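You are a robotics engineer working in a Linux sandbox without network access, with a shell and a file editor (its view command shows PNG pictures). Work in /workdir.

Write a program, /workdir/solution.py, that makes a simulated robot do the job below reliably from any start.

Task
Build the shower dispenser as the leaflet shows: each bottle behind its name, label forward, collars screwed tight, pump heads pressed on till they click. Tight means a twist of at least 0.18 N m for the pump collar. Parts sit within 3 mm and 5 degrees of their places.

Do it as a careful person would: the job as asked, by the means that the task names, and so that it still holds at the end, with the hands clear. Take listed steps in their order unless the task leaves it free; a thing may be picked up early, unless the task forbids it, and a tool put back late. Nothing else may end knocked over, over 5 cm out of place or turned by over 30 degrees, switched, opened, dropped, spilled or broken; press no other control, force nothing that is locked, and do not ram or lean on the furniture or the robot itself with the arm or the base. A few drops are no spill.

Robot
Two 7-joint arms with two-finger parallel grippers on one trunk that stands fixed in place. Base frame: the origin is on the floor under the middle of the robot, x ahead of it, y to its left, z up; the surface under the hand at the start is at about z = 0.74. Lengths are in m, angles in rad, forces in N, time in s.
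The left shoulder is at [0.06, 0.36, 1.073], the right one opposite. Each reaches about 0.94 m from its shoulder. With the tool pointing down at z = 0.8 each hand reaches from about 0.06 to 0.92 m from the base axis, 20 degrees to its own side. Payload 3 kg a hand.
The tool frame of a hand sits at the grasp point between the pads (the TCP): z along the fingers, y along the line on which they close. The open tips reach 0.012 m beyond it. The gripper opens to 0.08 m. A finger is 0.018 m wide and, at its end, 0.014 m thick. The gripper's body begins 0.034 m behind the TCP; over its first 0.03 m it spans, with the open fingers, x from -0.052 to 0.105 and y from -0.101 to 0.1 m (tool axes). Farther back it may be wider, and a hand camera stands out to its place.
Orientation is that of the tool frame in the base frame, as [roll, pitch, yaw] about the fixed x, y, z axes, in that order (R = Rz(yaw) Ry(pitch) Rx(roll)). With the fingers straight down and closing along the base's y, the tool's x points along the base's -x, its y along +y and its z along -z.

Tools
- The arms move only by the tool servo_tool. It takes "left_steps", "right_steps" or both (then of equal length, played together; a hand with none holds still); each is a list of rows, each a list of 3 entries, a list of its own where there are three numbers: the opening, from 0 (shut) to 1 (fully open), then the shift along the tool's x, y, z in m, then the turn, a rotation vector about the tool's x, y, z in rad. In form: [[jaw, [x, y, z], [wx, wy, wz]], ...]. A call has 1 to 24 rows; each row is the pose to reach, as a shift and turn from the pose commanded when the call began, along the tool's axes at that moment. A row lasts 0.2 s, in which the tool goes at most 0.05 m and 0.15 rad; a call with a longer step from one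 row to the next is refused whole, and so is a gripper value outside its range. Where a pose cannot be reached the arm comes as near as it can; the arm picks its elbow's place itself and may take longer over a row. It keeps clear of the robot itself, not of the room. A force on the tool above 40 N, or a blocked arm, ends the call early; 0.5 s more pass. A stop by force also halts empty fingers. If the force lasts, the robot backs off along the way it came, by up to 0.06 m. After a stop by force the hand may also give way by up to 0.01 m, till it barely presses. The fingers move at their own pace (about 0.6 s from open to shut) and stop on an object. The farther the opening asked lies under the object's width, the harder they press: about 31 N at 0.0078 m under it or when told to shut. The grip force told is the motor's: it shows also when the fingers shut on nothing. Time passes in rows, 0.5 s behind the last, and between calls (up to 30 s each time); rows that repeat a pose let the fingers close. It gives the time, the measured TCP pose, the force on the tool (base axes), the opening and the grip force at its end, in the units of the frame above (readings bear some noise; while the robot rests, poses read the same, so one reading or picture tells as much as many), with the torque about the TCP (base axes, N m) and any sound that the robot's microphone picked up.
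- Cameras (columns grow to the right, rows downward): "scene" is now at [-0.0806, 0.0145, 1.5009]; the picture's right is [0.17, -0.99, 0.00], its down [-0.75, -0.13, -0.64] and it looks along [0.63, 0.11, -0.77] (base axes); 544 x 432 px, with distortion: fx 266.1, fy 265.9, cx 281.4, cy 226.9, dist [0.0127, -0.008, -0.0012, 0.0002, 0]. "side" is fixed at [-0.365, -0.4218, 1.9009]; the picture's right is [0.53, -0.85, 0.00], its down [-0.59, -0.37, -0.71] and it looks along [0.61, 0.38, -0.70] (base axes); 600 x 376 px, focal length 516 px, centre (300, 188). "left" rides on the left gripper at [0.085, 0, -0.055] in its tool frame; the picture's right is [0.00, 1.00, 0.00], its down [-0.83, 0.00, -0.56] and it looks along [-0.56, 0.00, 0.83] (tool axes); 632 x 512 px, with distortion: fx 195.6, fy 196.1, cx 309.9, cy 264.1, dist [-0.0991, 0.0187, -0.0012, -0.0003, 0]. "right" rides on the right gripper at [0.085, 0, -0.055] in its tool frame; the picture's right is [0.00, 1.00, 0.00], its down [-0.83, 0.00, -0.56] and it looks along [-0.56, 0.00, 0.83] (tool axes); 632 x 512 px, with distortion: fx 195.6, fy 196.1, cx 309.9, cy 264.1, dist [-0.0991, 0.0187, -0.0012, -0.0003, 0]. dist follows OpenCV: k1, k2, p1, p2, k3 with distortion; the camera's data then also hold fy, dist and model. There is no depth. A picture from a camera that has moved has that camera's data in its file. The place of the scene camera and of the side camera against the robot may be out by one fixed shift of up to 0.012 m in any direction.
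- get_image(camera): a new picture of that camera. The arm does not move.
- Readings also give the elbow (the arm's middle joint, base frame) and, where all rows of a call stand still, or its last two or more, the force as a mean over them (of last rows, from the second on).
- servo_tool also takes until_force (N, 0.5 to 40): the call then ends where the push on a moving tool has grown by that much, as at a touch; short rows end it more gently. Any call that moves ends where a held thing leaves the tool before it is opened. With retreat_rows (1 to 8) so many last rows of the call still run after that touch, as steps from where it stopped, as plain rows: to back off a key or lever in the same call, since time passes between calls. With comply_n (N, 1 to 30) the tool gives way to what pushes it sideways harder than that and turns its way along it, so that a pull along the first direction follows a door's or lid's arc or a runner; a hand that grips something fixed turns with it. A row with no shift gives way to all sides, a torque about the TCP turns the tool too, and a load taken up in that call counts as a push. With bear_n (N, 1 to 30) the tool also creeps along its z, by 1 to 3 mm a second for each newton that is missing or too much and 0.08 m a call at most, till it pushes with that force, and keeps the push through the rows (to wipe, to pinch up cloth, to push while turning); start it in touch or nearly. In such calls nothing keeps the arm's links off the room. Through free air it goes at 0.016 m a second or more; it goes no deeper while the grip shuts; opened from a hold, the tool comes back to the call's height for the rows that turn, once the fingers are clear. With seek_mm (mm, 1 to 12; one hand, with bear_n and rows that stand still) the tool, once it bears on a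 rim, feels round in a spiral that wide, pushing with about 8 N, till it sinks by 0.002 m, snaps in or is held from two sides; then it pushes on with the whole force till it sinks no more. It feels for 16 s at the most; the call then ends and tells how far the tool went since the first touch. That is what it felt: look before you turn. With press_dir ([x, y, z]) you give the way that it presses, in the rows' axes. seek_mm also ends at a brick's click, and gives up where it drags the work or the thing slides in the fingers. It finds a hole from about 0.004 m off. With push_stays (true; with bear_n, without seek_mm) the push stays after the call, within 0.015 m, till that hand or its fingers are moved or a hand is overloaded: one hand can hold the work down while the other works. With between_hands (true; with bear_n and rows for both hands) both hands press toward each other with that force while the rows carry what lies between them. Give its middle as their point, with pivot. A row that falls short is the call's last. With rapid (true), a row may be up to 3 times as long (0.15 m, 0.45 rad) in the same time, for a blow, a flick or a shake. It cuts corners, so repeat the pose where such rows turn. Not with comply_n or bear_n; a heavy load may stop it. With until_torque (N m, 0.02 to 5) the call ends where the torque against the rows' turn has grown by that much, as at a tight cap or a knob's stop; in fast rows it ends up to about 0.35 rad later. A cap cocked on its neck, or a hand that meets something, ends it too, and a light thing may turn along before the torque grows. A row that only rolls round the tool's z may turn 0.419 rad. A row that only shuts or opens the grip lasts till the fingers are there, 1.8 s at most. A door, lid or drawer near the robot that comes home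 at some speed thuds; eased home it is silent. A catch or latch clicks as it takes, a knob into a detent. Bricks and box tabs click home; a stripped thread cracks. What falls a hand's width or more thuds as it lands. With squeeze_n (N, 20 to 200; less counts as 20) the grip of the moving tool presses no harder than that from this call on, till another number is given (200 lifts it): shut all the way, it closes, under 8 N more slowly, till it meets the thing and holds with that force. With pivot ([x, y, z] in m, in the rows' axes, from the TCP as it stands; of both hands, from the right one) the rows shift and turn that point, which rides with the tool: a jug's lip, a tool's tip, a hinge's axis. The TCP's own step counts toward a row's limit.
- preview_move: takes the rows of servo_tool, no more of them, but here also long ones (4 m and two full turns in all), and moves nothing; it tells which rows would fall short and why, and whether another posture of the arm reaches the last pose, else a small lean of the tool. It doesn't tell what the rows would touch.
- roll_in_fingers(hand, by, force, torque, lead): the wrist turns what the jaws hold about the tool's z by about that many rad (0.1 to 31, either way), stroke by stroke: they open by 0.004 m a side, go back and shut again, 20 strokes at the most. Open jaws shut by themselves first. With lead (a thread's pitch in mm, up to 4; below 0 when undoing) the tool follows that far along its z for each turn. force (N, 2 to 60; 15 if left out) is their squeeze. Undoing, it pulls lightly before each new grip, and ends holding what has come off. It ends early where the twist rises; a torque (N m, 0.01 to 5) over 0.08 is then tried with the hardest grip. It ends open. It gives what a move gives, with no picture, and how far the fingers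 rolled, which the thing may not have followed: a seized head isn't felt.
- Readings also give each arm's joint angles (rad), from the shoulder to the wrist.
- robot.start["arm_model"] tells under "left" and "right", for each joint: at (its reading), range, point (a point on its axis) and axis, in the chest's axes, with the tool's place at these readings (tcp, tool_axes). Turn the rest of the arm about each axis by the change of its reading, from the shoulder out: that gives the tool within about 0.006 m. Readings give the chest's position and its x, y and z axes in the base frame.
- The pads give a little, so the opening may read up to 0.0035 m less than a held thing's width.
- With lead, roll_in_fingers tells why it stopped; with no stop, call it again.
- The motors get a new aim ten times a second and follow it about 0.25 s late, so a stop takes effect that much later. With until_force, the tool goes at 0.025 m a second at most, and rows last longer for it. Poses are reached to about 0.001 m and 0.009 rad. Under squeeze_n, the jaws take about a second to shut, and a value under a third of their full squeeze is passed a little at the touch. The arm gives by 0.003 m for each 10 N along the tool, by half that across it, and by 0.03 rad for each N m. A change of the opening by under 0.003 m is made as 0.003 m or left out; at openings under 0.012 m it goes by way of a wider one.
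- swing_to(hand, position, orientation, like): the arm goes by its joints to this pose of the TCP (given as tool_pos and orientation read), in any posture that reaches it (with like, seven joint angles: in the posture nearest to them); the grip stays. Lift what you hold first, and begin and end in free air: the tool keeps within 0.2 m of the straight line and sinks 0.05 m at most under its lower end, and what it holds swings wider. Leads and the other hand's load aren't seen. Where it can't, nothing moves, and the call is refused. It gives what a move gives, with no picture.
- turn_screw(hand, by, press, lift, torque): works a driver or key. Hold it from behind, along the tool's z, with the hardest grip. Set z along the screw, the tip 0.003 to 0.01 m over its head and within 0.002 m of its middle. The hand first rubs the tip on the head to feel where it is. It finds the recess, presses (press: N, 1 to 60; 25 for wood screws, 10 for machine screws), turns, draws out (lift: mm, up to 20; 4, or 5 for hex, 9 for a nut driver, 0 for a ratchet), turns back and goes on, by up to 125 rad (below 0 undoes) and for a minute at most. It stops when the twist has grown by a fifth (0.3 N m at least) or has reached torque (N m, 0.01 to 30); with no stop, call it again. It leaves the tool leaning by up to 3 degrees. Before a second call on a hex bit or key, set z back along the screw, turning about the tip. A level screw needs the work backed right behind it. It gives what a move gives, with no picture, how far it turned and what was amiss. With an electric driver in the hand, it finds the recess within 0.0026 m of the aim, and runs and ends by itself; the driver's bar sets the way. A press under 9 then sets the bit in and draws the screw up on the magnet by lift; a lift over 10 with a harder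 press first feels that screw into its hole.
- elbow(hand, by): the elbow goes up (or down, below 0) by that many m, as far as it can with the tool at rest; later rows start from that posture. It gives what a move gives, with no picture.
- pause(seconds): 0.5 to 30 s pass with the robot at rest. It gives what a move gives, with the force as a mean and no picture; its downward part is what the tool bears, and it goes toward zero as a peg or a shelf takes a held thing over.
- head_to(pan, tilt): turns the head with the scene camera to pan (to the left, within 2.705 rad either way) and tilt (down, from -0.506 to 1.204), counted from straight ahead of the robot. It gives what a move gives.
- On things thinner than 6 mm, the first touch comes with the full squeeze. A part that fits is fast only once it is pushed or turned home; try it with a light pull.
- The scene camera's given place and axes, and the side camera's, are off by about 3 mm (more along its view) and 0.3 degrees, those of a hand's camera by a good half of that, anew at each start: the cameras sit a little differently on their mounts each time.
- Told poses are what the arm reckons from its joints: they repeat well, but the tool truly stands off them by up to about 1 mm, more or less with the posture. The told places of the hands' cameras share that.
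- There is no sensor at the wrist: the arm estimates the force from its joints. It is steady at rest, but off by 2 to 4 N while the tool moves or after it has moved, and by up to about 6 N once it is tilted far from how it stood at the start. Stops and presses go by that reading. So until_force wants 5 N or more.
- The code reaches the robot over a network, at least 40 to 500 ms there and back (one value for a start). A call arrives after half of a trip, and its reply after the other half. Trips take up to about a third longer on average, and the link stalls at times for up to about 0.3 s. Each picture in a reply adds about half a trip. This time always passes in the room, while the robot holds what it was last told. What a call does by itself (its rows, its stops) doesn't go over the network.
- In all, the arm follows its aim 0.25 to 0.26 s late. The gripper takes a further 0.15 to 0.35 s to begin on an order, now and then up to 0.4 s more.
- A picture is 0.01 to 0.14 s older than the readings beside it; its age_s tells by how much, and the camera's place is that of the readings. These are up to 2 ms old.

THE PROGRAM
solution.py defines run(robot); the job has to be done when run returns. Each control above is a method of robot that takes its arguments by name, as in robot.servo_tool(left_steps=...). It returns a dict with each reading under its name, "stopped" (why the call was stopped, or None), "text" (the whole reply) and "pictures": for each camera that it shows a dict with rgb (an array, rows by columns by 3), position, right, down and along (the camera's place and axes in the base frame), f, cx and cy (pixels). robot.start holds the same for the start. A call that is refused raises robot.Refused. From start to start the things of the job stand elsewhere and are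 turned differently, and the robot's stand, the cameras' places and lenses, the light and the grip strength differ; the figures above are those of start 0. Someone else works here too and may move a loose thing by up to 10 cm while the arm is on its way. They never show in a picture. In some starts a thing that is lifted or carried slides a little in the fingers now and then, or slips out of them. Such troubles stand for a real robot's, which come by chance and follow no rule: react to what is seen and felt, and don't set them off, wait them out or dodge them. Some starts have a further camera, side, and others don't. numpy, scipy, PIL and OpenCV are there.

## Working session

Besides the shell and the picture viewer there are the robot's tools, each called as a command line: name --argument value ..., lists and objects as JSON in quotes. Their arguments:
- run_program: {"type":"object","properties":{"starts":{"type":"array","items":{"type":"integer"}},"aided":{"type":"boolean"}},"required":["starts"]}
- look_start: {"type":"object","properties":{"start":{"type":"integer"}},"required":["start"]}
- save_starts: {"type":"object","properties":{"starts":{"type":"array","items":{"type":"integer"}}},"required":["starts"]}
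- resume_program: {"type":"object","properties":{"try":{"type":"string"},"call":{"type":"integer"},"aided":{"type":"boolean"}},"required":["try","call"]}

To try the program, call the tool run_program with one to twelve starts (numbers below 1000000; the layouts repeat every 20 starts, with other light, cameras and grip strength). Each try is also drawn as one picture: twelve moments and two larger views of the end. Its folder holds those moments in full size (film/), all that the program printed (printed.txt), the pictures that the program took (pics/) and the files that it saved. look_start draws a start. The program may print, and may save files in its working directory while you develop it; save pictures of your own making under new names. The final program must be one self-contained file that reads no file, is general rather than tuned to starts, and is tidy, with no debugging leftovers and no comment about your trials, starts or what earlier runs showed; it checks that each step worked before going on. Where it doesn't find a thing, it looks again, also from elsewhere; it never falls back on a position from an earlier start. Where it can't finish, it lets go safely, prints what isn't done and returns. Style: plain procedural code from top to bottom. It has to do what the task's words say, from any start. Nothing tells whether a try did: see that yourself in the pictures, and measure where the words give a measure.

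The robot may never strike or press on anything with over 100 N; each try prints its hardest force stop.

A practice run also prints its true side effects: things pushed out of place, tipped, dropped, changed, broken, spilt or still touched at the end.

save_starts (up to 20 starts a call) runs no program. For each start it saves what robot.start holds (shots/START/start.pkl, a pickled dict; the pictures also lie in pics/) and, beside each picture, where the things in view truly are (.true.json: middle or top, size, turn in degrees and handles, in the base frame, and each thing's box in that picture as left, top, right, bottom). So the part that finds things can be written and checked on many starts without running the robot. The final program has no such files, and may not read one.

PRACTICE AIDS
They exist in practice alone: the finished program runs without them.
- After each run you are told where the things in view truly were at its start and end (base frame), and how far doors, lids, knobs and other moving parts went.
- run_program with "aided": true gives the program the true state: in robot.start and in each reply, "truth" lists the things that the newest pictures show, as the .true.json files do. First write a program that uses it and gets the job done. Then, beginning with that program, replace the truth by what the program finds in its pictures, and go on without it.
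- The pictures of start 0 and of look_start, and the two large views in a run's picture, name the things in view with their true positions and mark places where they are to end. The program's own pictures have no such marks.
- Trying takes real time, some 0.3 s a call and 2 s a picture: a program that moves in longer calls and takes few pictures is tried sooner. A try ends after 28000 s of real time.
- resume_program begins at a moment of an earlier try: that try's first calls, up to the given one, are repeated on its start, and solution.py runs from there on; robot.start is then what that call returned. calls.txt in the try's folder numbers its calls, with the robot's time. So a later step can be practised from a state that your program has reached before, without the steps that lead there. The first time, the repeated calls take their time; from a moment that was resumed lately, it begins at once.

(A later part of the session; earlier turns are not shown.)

```bash
cd /workdir/tmp && cat t12.py | head -30; grep -h -B3 -A8 'NOTE PULL' ../runs/027_start9[79]/log.txt | grep -v 'caddy (' | cut -c1-130
```

```text
from h import *
import json
def layout(s):
    tj=json.load(open(glob.glob(f'/workdir/shots/{s}/pics/*scene.true.json')[0])); al={}
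    for f in glob.glob(f'/workdir/shots/{s}/pics/*.true.json'):
        tj=json.load(open(f)); tj=tj if isinstance(tj,list) else tj[[k for k in tj if isinstance(tj[k],list)][0]]
        for t in tj:
            if 'foot_top_z' in t: al[t['name'],tuple(t['centre'])]=t
    T=true_things(al.values())
    for t in T: t.slot=None; t.hue=None; t.last_seen=None
    world.things=T; C=of_kind('bar')[0].pose; world.kit=world.caddy=shift(C[0,3]+.14,C[1,3],.752); world.busy='left'; world.held=None
def desc(t,g):
    if np.isinf(g.cost): return 'NONE'
    return '%s%.0f'%(g.hand[0],g.cost)+('t%.0f'%(lean_of(g.take@DOWN)/DEG) if lean_of(g.take@DOWN)>.01 else '')+('a' if abs(grip_frame(g.take,np.eye(4))[:3,1]@g.take[:3,3])>.002 else '')
def easiest(k,slot): return min((t for t in of_kind(k) if t.slot is None),key=lambda t:plan_grasp(t,seat_of(k,slot),KINDS[k].alike).cost)
if __name__=='__main__':
  for s in range(20):
    layout(s); out=[]; t0=time.time()
    def do(t,slot):
        goal=world.kit@shift(0,SLOTS[slot],KINDS[t.kind].seat); g=plan_grasp(t,goal,KINDS[t.kind].alike); world.busy=getattr(g,'hand','right'); out.append(desc(t,g) if np.isfinite(g.cost) else 'RELAY:'+desc(t,plan_relay(t,goal))); t.pose=goal; t.slot=slot
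    for i,n in enumerate(('gel','cond','sham')): do([t for t in world.things if n in t.name][0],i)
    do(of_kind('bar')[0],1)
    for k in('pump','collar','head'):
        out.append('|')
        for slot in(2,1,0):
            do(easiest(k,slot),slot)
            if k=='head': h,T=plan_press(in_slot(k,slot).pose[:3,3]+[0,0,.034]); out[-1]+='/'+h[0]; world.busy=h
            if k=='collar':
                h,lo,hi=plan_strokes(in_slot(k,slot)); world.busy=h; out[-1]+='/%s%.0f'%(h[0],(hi-lo)/DEG); in_slot(k,slot).pose[2,3]-=.006
    print(s,world.kit[:2,3],*out,'%.0fs'%(time.time()-t0),flush=True)
 742 #436  held change [-0.  -0.  -0.1] [-0.  -0.1  0.1] err [-0.1 -0.1 -0. ] y0 true tilt 0
 742 #436  seat (-0.7 0.4 143.0 y-0 l0.0) base err [-1.3  0.8  0.5] y1 true tilt 0
 749 #442  NOTE PULL False 0.7315186548973217
 752 #446  held change [0.1 0.  0. ] [ 0.  -0.2 -0.3] err [-0.1 -0.1  0.5] y-0 true tilt 1
 752 #446  seat (-2.4 1.2 143.0 y-0 l0.0) base err [-3.   0.6  0.5] y-1 true tilt 0
 755 #449  HEARD snap
 760 #449  pressed [-0.6, -2.2, 21.3] (-1.1 0.8 141.9 y-178 l179.8)
 760 #449  lowered dz -15.0 [-0.6, -2.2, 21.3]
 764 #453  seen (0.3 1.3 143.0 y0 l0.1) 0.64 err [-0.6  0.7  0.4] y0 true tilt 0
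 774 #457  pressed [0.9, -0.6, 4.5] (1.4 2.5 173.5 y-110 l179.8)
--
 750 #444  held change [-0. -0.  0.] [-0.  -0.   0.1] err [-0.1 -0.1  0.5] y0 true tilt 0
 750 #444  seat (0.6 -0.3 143.0 y-0 l0.0) base err [-0.7 -0.6 -0.4] y5 true tilt 0
 757 #450  NOTE PULL False 0.6527518129777921
 760 #454  held change [-0. -0.  0.] [-0.   0.1 -0.1] err [-0.3 -0.1 -0.5] y0 true tilt 0
 760 #454  seat (0.8 -0.4 143.0 y0 l0.0) base err [-0.6 -0.7 -0.4] y4 true tilt 0
 763 #457  HEARD snap
 768 #457  pressed [-3.3, -1.5, 20.0] (2.1 0.5 142.2 y-180 l179.5)
 768 #457  lowered dz -14.1 [-3.3, -1.5, 20.0]
 772 #461  seen (1.7 0.7 143.9 y0 l0.3) 0.59 err [-0.1 -0.4  0.4] y0 true tilt 4
 781 #464  pressed [0.0, 0.7, 3.8] (2.4 1.5 173.3 y-110 l179.7)
```

```bash
cd /workdir && wc -l src/*.py && cat build.sh && cat src/a_base.py src/b_shapes.py
```

```text
  150 src/a_base.py
  265 src/aided1.py
  112 src/b_shapes.py
  261 src/c_vision.py
  171 src/d_parts.py
  136 src/dev.py
  268 src/e_plan.py
  136 src/f_move.py
  477 src/g_steps.py
  127 src/v0.py
 2103 total
#!/bin/bash
cd /workdir
if [ "$1" = dev ]; then cat src/[a-z]_*.py src/dev.py > solution.py; else cat src/[a-z]_*.py > solution.py; fi
python3 -m py_compile solution.py && wc -l solution.py; rm -rf __pycache__
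"""Builds the shower dispenser as its leaflet shows.

Order of work: three bottles into the caddy, the locking bar over their necks, three pumps,
three collars screwed tight, three pump heads pressed on.

Everything is found by laying models of the parts on the edges in the hand cameras' pictures.
Poses are 4 x 4 matrices in the base frame. The kit frame lies on the board under the middle of
the caddy, with the name plates toward -x. A part's frame lies in the middle of its foot, with
its label or spout toward -x.
"""
from functools import lru_cache
from itertools import islice, product
from types import SimpleNamespace

import cv2
import numpy as np
from numpy.linalg import inv, norm
from scipy.spatial.transform import Rotation

DEG = np.pi / 180
HANDS = ('left', 'right')
SIDE = {'left': 1, 'right': -1}
DOWN = np.diag([-1.0, 1.0, -1.0, 1.0])

# What the program knows at present: the robot, its last reply, the kit, the parts, the hands.
world = SimpleNamespace()


class Trouble(Exception):
    """A step did not go as it should."""


# ---------------------------------------------------------------- poses and solids

def shift(x=0.0, y=0.0, z=0.0):
    T = np.eye(4)
    T[:3, 3] = x, y, z
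    return T


def spin(x=0.0, y=0.0, z=0.0):
    T = np.eye(4)
    T[:3, :3] = cv2.Rodrigues(np.array([x, y, z], float))[0]
    return T


def twist(d):
    return shift(*d[:3]) @ spin(*d[3:])


def untwist(T):
    return np.r_[T[:3, 3], Rotation.from_matrix(T[:3, :3]).as_rotvec()]


def apply(T, P):
    return P @ T[:3, :3].T + T[:3, 3]


def wrap(angle):
    return (angle + np.pi) % (2 * np.pi) - np.pi


def yaw_of(T):
    return np.arctan2(T[1, 0], T[0, 0])


def lean_of(T):
    return np.arccos(np.clip(T[2, 2], -1, 1))


def grid(*axes):
    return np.stack(np.meshgrid(*axes, indexing='ij'), -1).reshape(-1, len(axes))


def span(reach, step):
    return step * np.arange(-round(reach / step), round(reach / step) + 1)


def box(x, y, z0, z1, at=np.eye(4)):
    """A solid is (is it round, pose of its middle, half sizes)."""
    return False, at @ shift(z=(z0 + z1) / 2), np.array([x, y, z1 - z0]) / 2


def rod(diameter, z0, z1, at=np.eye(4)):
    return True, at @ shift(z=(z0 + z1) / 2), np.array([diameter, diameter, z1 - z0]) / 2


def placed(solids, T):
    return [(is_round, T @ middle, half) for is_round, middle, half in solids]


def line_points(a, b, step):
    """Rows of point and tangent along a line."""
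    a, b = np.array(a, float), np.array(b, float)
    n = max(1, round(norm(b - a) / step))
    points = a + np.outer((np.arange(n) + 0.5) / n, b - a)
    return np.hstack([points, np.tile((b - a) / norm(b - a), (n, 1))])


def carried(T, edges):
    return np.hstack([apply(T, edges[:, :3]), edges[:, 3:] @ T[:3, :3].T])


def rims(solid, step):
    """Points and tangents on the sharp edges of a solid; a flat one has a single rim."""
    is_round, T, (a, b, c) = solid
    levels = (c, -c) if c else (0,)
    if is_round:
        t = np.linspace(0, 2 * np.pi, max(10, int(2 * np.pi * a / step)), endpoint=False)
        lines = [np.c_[a * np.cos(t), a * np.sin(t), 0 * t + z, -np.sin(t), np.cos(t), 0 * t] for z in levels]
    else:
        corners = [(a, b), (-a, b), (-a, -b), (a, -b)]
        lines = [line_points((*corners[i - 1], z), (*corners[i], z), step) for i in range(4) for z in levels]
        lines += [line_points((x, y, -c), (x, y, c), step) for x, y in corners if c]
    return carried(T, np.vstack(lines))


def flanks(solid, eye, step):
    """Points and tangents on the two lines that bound a rod as seen from eye."""
    _, T, (radius, _, c) = solid
    x, y, _ = (eye - T[:3, 3]) @ T[:3, :3]
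    aside = np.arccos(min(1, radius / max(np.hypot(x, y), 1e-9)))
    feet = [(radius * np.cos(t), radius * np.sin(t)) for t in np.arctan2(y, x) + np.array([aside, -aside])]
    return carried(T, np.vstack([line_points((*foot, -c), (*foot, c), step) for foot in feet]))


def hidden(P, eye, solids, grow):
    """Which points have one of the solids between them and the eye."""
    out = np.zeros(len(P), bool)
    for is_round, T, half in solids:
        half = half + grow
        p = (P - T[:3, 3]) @ T[:3, :3]
        d = (eye - T[:3, 3]) @ T[:3, :3] - p + 1e-12
        t0, t1 = (-half - p) / d, (half - p) / d
        enter, leave = np.minimum(t0, t1).max(1), np.maximum(t0, t1).min(1)
        if is_round:
            a, b = (d[:, :2] ** 2).sum(1), (p[:, :2] * d[:, :2]).sum(1)
            root = np.sqrt(np.maximum(b * b - a * ((p[:, :2] ** 2).sum(1) - half[0] ** 2), 0))
            enter, leave = np.maximum(enter, (-b - root) / a), np.minimum(leave, (-b + root) / a)
        out |= np.maximum(enter, 0) < np.minimum(leave, 1)
    return out


def ring(diameter, z, at=np.eye(4)):
    return rod(diameter, z, z, at)


def model(step, sharp=(), blunt=(), marks=()):
    """A shape made of solids with sharp rims, solids without, and flat marks on them."""
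    return dict(step=step, solids=[*sharp, *blunt], edges=np.vstack([rims(s, step) for s in (*sharp, *marks)]))


# ---------------------------------------------------------------- the kit and the hand

SLOTS = (-0.068, 0.0, 0.068)
POSTS = (-0.105, 0.105)
RACK = box(0.036, 0.1696, 0, 0.0798, shift(0.06, -0.24))
FIXTURES = [RACK] + [box(0.05, 0.007, 0, 0.008, shift(-0.14, y)) for y in (-0.034, 0.034)]
LEAFLET = box(0.4, 1.2, 0, 0.3, shift(0.42))
BOARD = model(0.006, [box(0.319, 0.699, -0.012, 0, shift(-0.03))] + FIXTURES,
              marks=[box(0.3126, 0.6926, 0, 0, shift(-0.03))])
CADDY = model(0.006, [box(0.062, 0.236, 0, 0.0297)] + [rod(0.0078, 0.0297, 0.13, shift(0, y)) for y in POSTS],
              marks=[box(0.0395, 0.0476, 0.0297, 0.0297, shift(0, y)) for y in SLOTS])
SPOUT = shift(z=0.0137) @ spin(y=-90 * DEG)
SHAPES = {
    'bottle': model(0.003, [box(0.0374, 0.0454, 0, 0.0948), rod(0.0259, 0.0948, 0.1162)],
                    marks=[ring(0.0175, 0.1162)]),
    'bar': model(0.004, [box(0.0397, 0.2355, 0, 0.008)],
                 marks=[ring(0.0289, 0.008, shift(0, y)) for y in SLOTS]
                 + [ring(0.0092, 0.008, shift(0, y)) for y in POSTS]),
    'pump': model(0.002, [rod(0.0117, 0.078, 0.0961)],
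                  [rod(0.0047, 0, 0.05), rod(0.0152, 0.055, 0.0765), rod(0.0251, 0.0765, 0.078),
                   rod(0.0068, 0.0961, 0.1031)], [ring(0.0251, 0.078), ring(0.0052, 0.1041)]),
    'collar': model(0.002, [], [rod(0.034, 0.0008, 0.0138)],
                    [ring(0.0332, 0.0003), ring(0.0334, 0.0143), ring(0.0129, 0.0143)]),
    'head': model(0.002, [], [rod(0.0203, 0, 0.0168), rod(0.0052, 0.009, 0.0276, SPOUT)],
                  [ring(0.0202, 0), ring(0.0179, 0.0181),
                   ring(0.0052, 0.0103, SPOUT), ring(0.0052, 0.0276, SPOUT)]),
}

# How each kind of part is handled.
#   grips: height of the finger tips over the part's foot, its width there, and the turns of the hand about it
#   alike: turns after which the part looks the same
#   seat: height of its foot in the dispenser, over the board
#   above: how far over its seat it is lined up
#   slack: how far over its seat it may be let go
ANY = range(0, 360, 5)
KINDS = {
    'bottle': SimpleNamespace(grips=[(0.097, 0.026, ANY)], alike=[0], seat=0.007, above=0.03, slack=0.004),
    'bar': SimpleNamespace(grips=[(tip, 0.04, [90, 270]) for tip in (-0.005, 0.0015)], alike=[0, 180],
                           seat=0.102, above=0.035, slack=0.005),
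    'pump': SimpleNamespace(grips=[(0.08, 0.012, ANY)], alike=ANY, seat=0.047, above=0.084, slack=0.005),
    'collar': SimpleNamespace(grips=[(0.002, 0.034, ANY)], alike=ANY, seat=0.12, above=0.036, slack=0.02),
    'head': SimpleNamespace(grips=[(0.002, 0.0204, [0, 180])], alike=[0], seat=0.143, above=0.015, slack=0.0065),
}
# A bottle that has fallen over may also be taken by its body.
BODY_GRIPS = [(tip, width, ways) for tip in (0.07, 0.04, 0.012)
              for width, ways in ((0.0454, [0, 180]), (0.0374, [90, 270]))]
SCREWED_SEAT = 0.114
PITCH = 0.003

# Where parts are kept in the kit.
STORES = {'bar': [shift(-0.14, 0, 0.008)], 'pump': [shift(0.06, y, 0.004) for y in (-0.18, -0.24, -0.3)]}


def toppled(kind, turn, lean):
    """A part turned about its axis and tipped over by so many degrees, resting on the ground."""
    points = np.vstack([rims(solid, 0.001)[:, :3] for solid in SHAPES[kind]['solids']])
    T = spin(y=lean * DEG) @ spin(z=turn * DEG)
    x, y, _ = apply(T, np.array([0, 0, 0.055]))
    return shift(-x, -y, -apply(T, points)[:, 2].min()) @ T


# How parts can rest on the ground, the likeliest first: standing, lying, leaning on something.
RESTS = {
    'bottle': [[np.eye(4)], [toppled('bottle', turn, 90) for turn in (0, 90)],
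               [toppled('bottle', turn, lean) for turn in (0, 90) for lean in range(12, 85, 11)]],
    'bar': [[np.eye(4)], [shift(z=0.008)]],
    'pump': [[toppled('pump', 0, lean) for lean in (82.5, 109)],
             [toppled('pump', 0, lean) for lean in range(10, 75, 9)]],
    'collar': [[np.eye(4)]],
    'head': [[np.eye(4)]],
}

# The outline of one black finger pad as the hand's camera sees it, from the pad's gripping face.
PAD = np.vstack([line_points(a, b, 0.0005) for a, b in (
    ((-0.009, 0.002, -0.0054), (-0.009, 0.0065, -0.0054)),
    ((0.009, 0.002, 0.0092), (0.009, 0.007, 0.0092)),
    ((-0.007, 0.008, -0.006), (0.006, 0.008, -0.006)),
    ((0.0089, 0.0094, -0.004), (0.0089, 0.0093, 0.007)))])


def pad_edges(opening):
    edges = carried(shift(y=opening / 2), PAD)
    return np.vstack([edges, edges * [1, -1, 1, 1, -1, 1]])


def hand_solids(opening):
    """What of the hand can stand in its own camera's way."""
    tips = [box(0.019, 0.015, -0.0065, 0.0095, shift(y=s * (opening / 2 + 0.007))) for s in (1, -1)]
    roots = [box(0.022, 0.024, -0.04, -0.003, shift(y=s * (opening / 2 + 0.019))) for s in (1, -1)]
    return tips + roots + [box(0.05, 0.22, -0.1, -0.029)]


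def shell(x0, x1, y0, y1, z0, z1, step):
    """Points on the sides and the leading face of a block in the tool frame."""
    P = grid(*[np.linspace(a, b, int((b - a) / step) + 2) for a, b in ((x0, x1), (y0, y1), (z0, z1))])
    return P[np.isin(P[:, 0], (x0, x1)) | np.isin(P[:, 1], (y0, y1)) | (P[:, 2] == z1)]


PALM = np.vstack([shell(-0.024, 0.024, -0.104, 0.104, -0.1, -0.034, 0.01),
                  shell(-0.033, 0.033, -0.035, 0.035, -0.115, -0.08, 0.012),
                  shell(-0.045, 0.045, -0.045, 0.045, -0.2, -0.115, 0.02),
                  shell(-0.053, -0.03, -0.017, 0.017, -0.086, -0.044, 0.012),
                  shell(0.06, 0.113, -0.015, 0.015, -0.087, -0.05, 0.01)])
FINGER = np.vstack([grid(np.linspace(-0.009, 0.009, 5), np.linspace(0, 0.014 + 0.26 * (0.012 - z), 4), [z])
                    for z in np.linspace(0.012, -0.034, 10)])


def hand_points(opening):
    finger = FINGER + [0, opening / 2, 0]
    return np.vstack([PALM, finger, finger * [1, -1, 1]])
```

```bash
cd /workdir && cat src/c_vision.py
```

```text
# ---------------------------------------------------------------- edges in pictures

COARSE = ((8, (4, 3, 2)), (5, (2, 1.5, 1)), (3, (1, 0.7, 0.6)), (2, (0.6, 0.6)))
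FINE = COARSE[1:]


def camera_pose(picture):
    T = shift(*picture['position'])
    axes = np.array([picture['right'], picture['down'], picture['along']]).T
    T[:3, :3] = Rotation.from_matrix(axes).as_matrix()
    return T


def make_view(picture, hand, tool, opening):
    """A picture with its camera, and a field of its edges' directions as doubled angles."""
    smooth = cv2.GaussianBlur(np.asarray(picture['rgb'], np.float32), (0, 0), 0.7)
    gx, gy = (cv2.Sobel(smooth, -1, dx, 1 - dx, scale=1 / 8) for dx in (1, 0))
    xx, yy, xy = (gx * gx).sum(2), (gy * gy).sum(2), (gx * gy).sum(2)
    field = np.dstack([yy - xx, -2 * xy]) / (xx + yy + faint(smooth.mean(2)) ** 2)[..., None]
    view = dict(hand=hand, tool=tool, opening=opening, smooth=smooth, dist=[float(k) for k in picture['dist']],
                focal=np.float32([picture['f'], picture['fy']]), centre=np.float32([picture['cx'], picture['cy']]))
    for solid in hand_solids(opening):
        corners = pixels(view, apply(inv(world.mount[hand]), rims(solid, 0.005)[:, :3]))
        cv2.fillConvexPoly(field, cv2.convexHull(np.clip(corners, -2000, 2000).astype(np.int32)), (0, 0))
    view['field'] = cv2.GaussianBlur(field, (0, 0), 1.0)
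    return view


def faint(brightness):
    """The slope at which an edge counts half."""
    return 0.05 * brightness + 1.2


def camera_of(view):
    return view['tool'] @ world.mount[view['hand']]


def pixels(view, C):
    """Pixel positions of points given in the camera's axes."""
    k1, k2, p1, p2, k3 = view['dist']
    z = np.maximum(C[..., 2], 1e-3)
    x, y = np.clip(C[..., 0] / z, -4, 4), np.clip(C[..., 1] / z, -4, 4)
    r = x * x + y * y
    g = 1 + r * (k1 + r * (k2 + r * k3))
    return np.stack([x * g + 2 * p1 * x * y + p2 * (r + 2 * x * x),
                     y * g + 2 * p2 * x * y + p1 * (r + 2 * y * y)], -1) * view['focal'] + view['centre']


def sample(image, uv):
    return cv2.remap(image, uv.astype(np.float32), None, cv2.INTER_LINEAR)


def colours(view, P):
    return sample(view['smooth'], pixels(view, apply(inv(camera_of(view)), P))[None])[0]


def in_sight(P, view, blockers):
    """Which points the picture shows, past the hand itself and the given solids."""
    camera = camera_of(view)
    C = apply(inv(camera), P)
    uv = pixels(view, C)
    inside = (C[:, 2] > 0.02) & (uv > 8).all(1) & (uv < np.array(view['smooth'].shape[1::-1]) - 9).all(1)
    fingers = placed(hand_solids(view['opening']), view['tool'])
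    return inside & ~hidden(P, camera[:3, 3], blockers + fingers, 0.0004)


def outline(shape, pose, eye):
    """The edges that a shape turns toward the eye."""
    eye = apply(inv(pose), eye)
    edges = np.vstack([shape['edges']] + [flanks(s, eye, shape['step']) for s in shape['solids'] if s[0]])
    return carried(pose, edges[~hidden(edges[:, :3], eye, shape['solids'], -0.0002)])


def shown_edges(shape, pose, view, blockers):
    edges = outline(shape, pose, camera_of(view)[:3, 3])
    return edges[in_sight(edges[:, :3], view, blockers)]


def matches(view, edges, reach):
    """For each model point: how a shift of it moves it across its edge (px per m), and the
    offsets (px) and strengths of the picture's edges on that cross line."""
    camera = camera_of(view)
    C = apply(inv(camera), edges[:, :3])
    uv = pixels(view, C)
    J = np.stack([pixels(view, C + 1e-5 * axis) - uv for axis in camera[:3, :3]], -1) / 1e-5
    along = np.einsum('nij,nj->ni', J, edges[:, 3:])
    along /= norm(along, axis=1, keepdims=True) + 1e-9
    across = along[:, ::-1] * [1, -1]
    s = np.arange(-reach - 1.0, reach + 1.1, 0.5)
    line = uv[:, None] + across[:, None] * s[:, None]
    profile = sum(sample(view['smooth'], line + k * along[:, None]) for k in (-1, 0, 1)) / 3
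    slope = norm(profile[:, 2:] - profile[:, :-2], axis=2)
    a, b, c = slope[:, :-2], slope[:, 1:-1], slope[:, 2:]
    peak = (b > a) & (b >= c)
    offset = peak * (s[2:-2] + 0.25 * (a - c) / np.minimum(a - 2 * b + c, -1e-6))
    strength = peak * b ** 2 / (b ** 2 + faint(profile[:, 2:-2].mean(2)) ** 2)
    return np.einsum('ni,nij->nj', across, J), offset, strength


def levers(frame, edges, rate):
    """How the points' offsets change with a small shift and turn in the axes of frame."""
    rate = rate @ frame[:3, :3]
    return np.hstack([rate, np.cross(apply(inv(frame), edges[:, :3]), rate)])


def settle(rows, sigma, gone, spreads):
    """The robust least squares step that lays model points on picture edges, held back by a
    prior of width sigma, and how well each point then lies on an edge."""
    J, offset, strength = (np.vstack(part) for part in zip(*rows))
    stiffness = 1 / np.square(sigma)
    step = np.zeros(len(sigma))
    for spread in spreads:
        weight = strength * np.exp(-0.5 * ((offset - (J @ step)[:, None]) / spread) ** 2)
        total = weight.sum(1)
        A = J * (total / (total + 0.15))[:, None]
        target = (weight * offset).sum(1) / (total + 1e-9)
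        step = np.linalg.solve(A.T @ J + np.diag(stiffness), A.T @ target - stiffness * gone)
    return step, weight.max(1)


def fit(shape, pose, views, blockers, frame, sigma, schedule=FINE):
    """Moves pose, within sigma in the axes of frame, till the shape lies on the pictures' edges.
    Gives the pose, the share of the shown edges that the pictures bear out, and how much of the
    shape they show, 1 being about one whole view."""
    gone = np.zeros(6)
    for reach, spreads in schedule:
        rows = []
        for view in views:
            edges = shown_edges(shape, pose, view, blockers)
            if len(edges):
                rate, offset, strength = matches(view, edges, reach)
                rows.append((levers(frame, edges, rate), offset, strength))
        if not rows:
            return pose, 0.0, 0.0
        step, support = settle(rows, sigma, gone, spreads)
        pose = frame @ twist(step) @ inv(frame) @ pose
        frame = frame @ twist(step)
        gone += step
    return pose, support.mean(), len(support) / len(outline(shape, pose, camera_of(view)[:3, 3]))


def sweep(shape, pose, shifts, view):
    """How well the shape's edges lie along the picture's at each shift from pose."""
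    camera = camera_of(view)
    edges = outline(shape, pose, camera[:3, 3])
    edges = carried(inv(camera), edges[::1 + len(edges) // 90])
    along = pixels(view, edges[:, :3] + 1e-4 * edges[:, 3:]) - pixels(view, edges[:, :3])
    angle = 2 * np.arctan2(along[:, 1], along[:, 0])
    C = np.float32(edges[:, None, :3]) + np.float32(shifts @ camera[:3, :3])
    field = sample(view['field'], pixels(view, C))
    return (np.cos(angle) @ field[..., 0] + np.sin(angle) @ field[..., 1]) / len(edges)


def search(shape, turns, spots, views, count, apart, cell=0.07):
    """The best poses among all turns at all spots, no two nearer than apart."""
    cells = np.unique((spots - spots.min(0)) // cell, axis=0, return_inverse=True)[1].ravel()
    scores = np.zeros((len(turns), len(spots)))
    for index in range(cells.max() + 1):
        members = cells == index
        middle = spots[members].mean(0)
        for i, turn in enumerate(turns):
            scores[i, members] = sum(sweep(shape, shift(*middle) @ turn, spots[members] - middle, view)
                                     for view in views)
    best, poses = scores.max(0), []
    while len(poses) < count and best.max() > 0:
        j = best.argmax()
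        poses.append(shift(*spots[j]) @ turns[scores[:, j].argmax()])
        best[norm(spots - spots[j], axis=1) <= apart] = 0
    return poses


# ---------------------------------------------------------------- the kit and the cameras

def of_kind(kind):
    return [t for t in world.things if t.kind == kind]


def solids_of(things):
    return [s for t in things if t.pose is not None for s in placed(SHAPES[t.kind]['solids'], t.pose)]


def blockers_for(thing):
    return (placed(FIXTURES, world.kit) + placed(CADDY['solids'], world.caddy)
            + solids_of(t for t in world.things if t is not thing))


def kit_model(caddy=np.eye(4)):
    """The board with the caddy at the given pose on it."""
    return dict(BOARD, solids=BOARD['solids'] + placed(CADDY['solids'], caddy),
                edges=np.vstack([BOARD['edges'], carried(caddy, CADDY['edges'])]))


def find_kit(views):
    """The kit's pose on the table, or None."""
    turns = [spin(z=yaw) for yaw in span(30 * DEG, 3 * DEG)]
    spots = grid(np.arange(0.4, 0.92, 0.008), span(0.36, 0.008), [0.752])
    fits = [fit(kit_model(), pose, views, [], pose, [0.02, 0.02, 0.005, 1e-5, 1e-5, 0.05], COARSE)
            for pose in search(kit_model(), turns, spots, views, 4, 0.012, 0.2)]
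    pose, support, _ = max(fits, key=lambda f: f[1], default=(None, 0, 0))
    return pose if support > 0.3 else None


def calibrate(hand, views, kit_sigma):
    """Finds how the camera really sits on the hand, from its own pads and from the kit.
    Gives the kit's pose as this arm reckons it."""
    sigma = np.r_[0.002, 0.002, 0.004, 0.004, 0.004, 0.004, [kit_sigma] * 3, 1e-5, 1e-5, 5 * kit_sigma]
    kit, gone = world.kit, np.zeros(12)
    for reach, spreads in ((10, (6, 5, 4)),) + COARSE + COARSE[-1:]:
        rows = []
        for view in views:
            kit_edges = shown_edges(kit_model(), kit, view, [])
            pads = carried(view['tool'], pad_edges(view['opening']))
            for edges, on_kit in ((kit_edges, 1), (pads, 0)):
                rate, offset, strength = matches(view, edges, reach)
                J = np.hstack([-levers(camera_of(view), edges, rate), on_kit * levers(kit, edges, rate)])
                rows.append((J, offset, strength))
        step, support = settle(rows, sigma, gone, spreads)
        world.mount[hand] = world.mount[hand] @ twist(step[:6])
        kit = kit @ twist(step[6:])
        gone += step
    if support.mean() < 0.35:
        raise Trouble('the kit does not look as it should')
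    return kit


def align(view):
    """Takes the arm's small error of place out of a view, by the kit that it shows."""
    kit, _, _ = fit(kit_model(inv(world.kit) @ world.caddy), world.kit, [view], solids_of(world.things),
                    view['tool'], [0.0005] * 3 + [0.0015] * 3, COARSE[2:])
    correction = world.kit @ inv(kit)
    view['tool'] = correction @ view['tool']
    return correction


def follow_caddy(view):
    """Measures the caddy, which stands loose on the board, and moves along what sits in it.
    Gives that move, or None if the picture shows its place without it."""
    inside = [t for t in world.things if t.slot is not None]
    shape = dict(CADDY, solids=CADDY['solids'] + placed(solids_of(inside), inv(world.caddy)))
    blockers = placed(FIXTURES, world.kit) + solids_of(t for t in world.things if t.slot is None)

    def in_view(at):
        return len(shown_edges(shape, at, view, blockers)) >= 60

    if not in_view(world.caddy):
        return np.eye(4)
    pose, support, _ = fit(shape, world.caddy, [view], blockers, world.caddy, [0.0004] * 2 + [1e-5] * 3 + [0.005])
    if support < 0.35:
        turns = [spin(z=yaw_of(world.caddy) + yaw) for yaw in span(45 * DEG, 3 * DEG)]
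        spots = apply(world.caddy, grid(span(0.12, 0.003), span(0.12, 0.003), [0]))
        fits = [fit(shape, guess, [view], blockers, guess, [0.004] * 2 + [1e-5] * 3 + [0.05], COARSE)
                for guess in [pose] + search(shape, turns, spots, [view], 5, 0.01)]
        pose, support, _ = max(fits, key=lambda f: f[1] * in_view(f[0]))
        if support < 0.45 or not in_view(pose):
            return None
    change, world.caddy = pose @ inv(world.caddy), pose
    for thing in inside:
        thing.pose = change @ thing.pose
    return change
```

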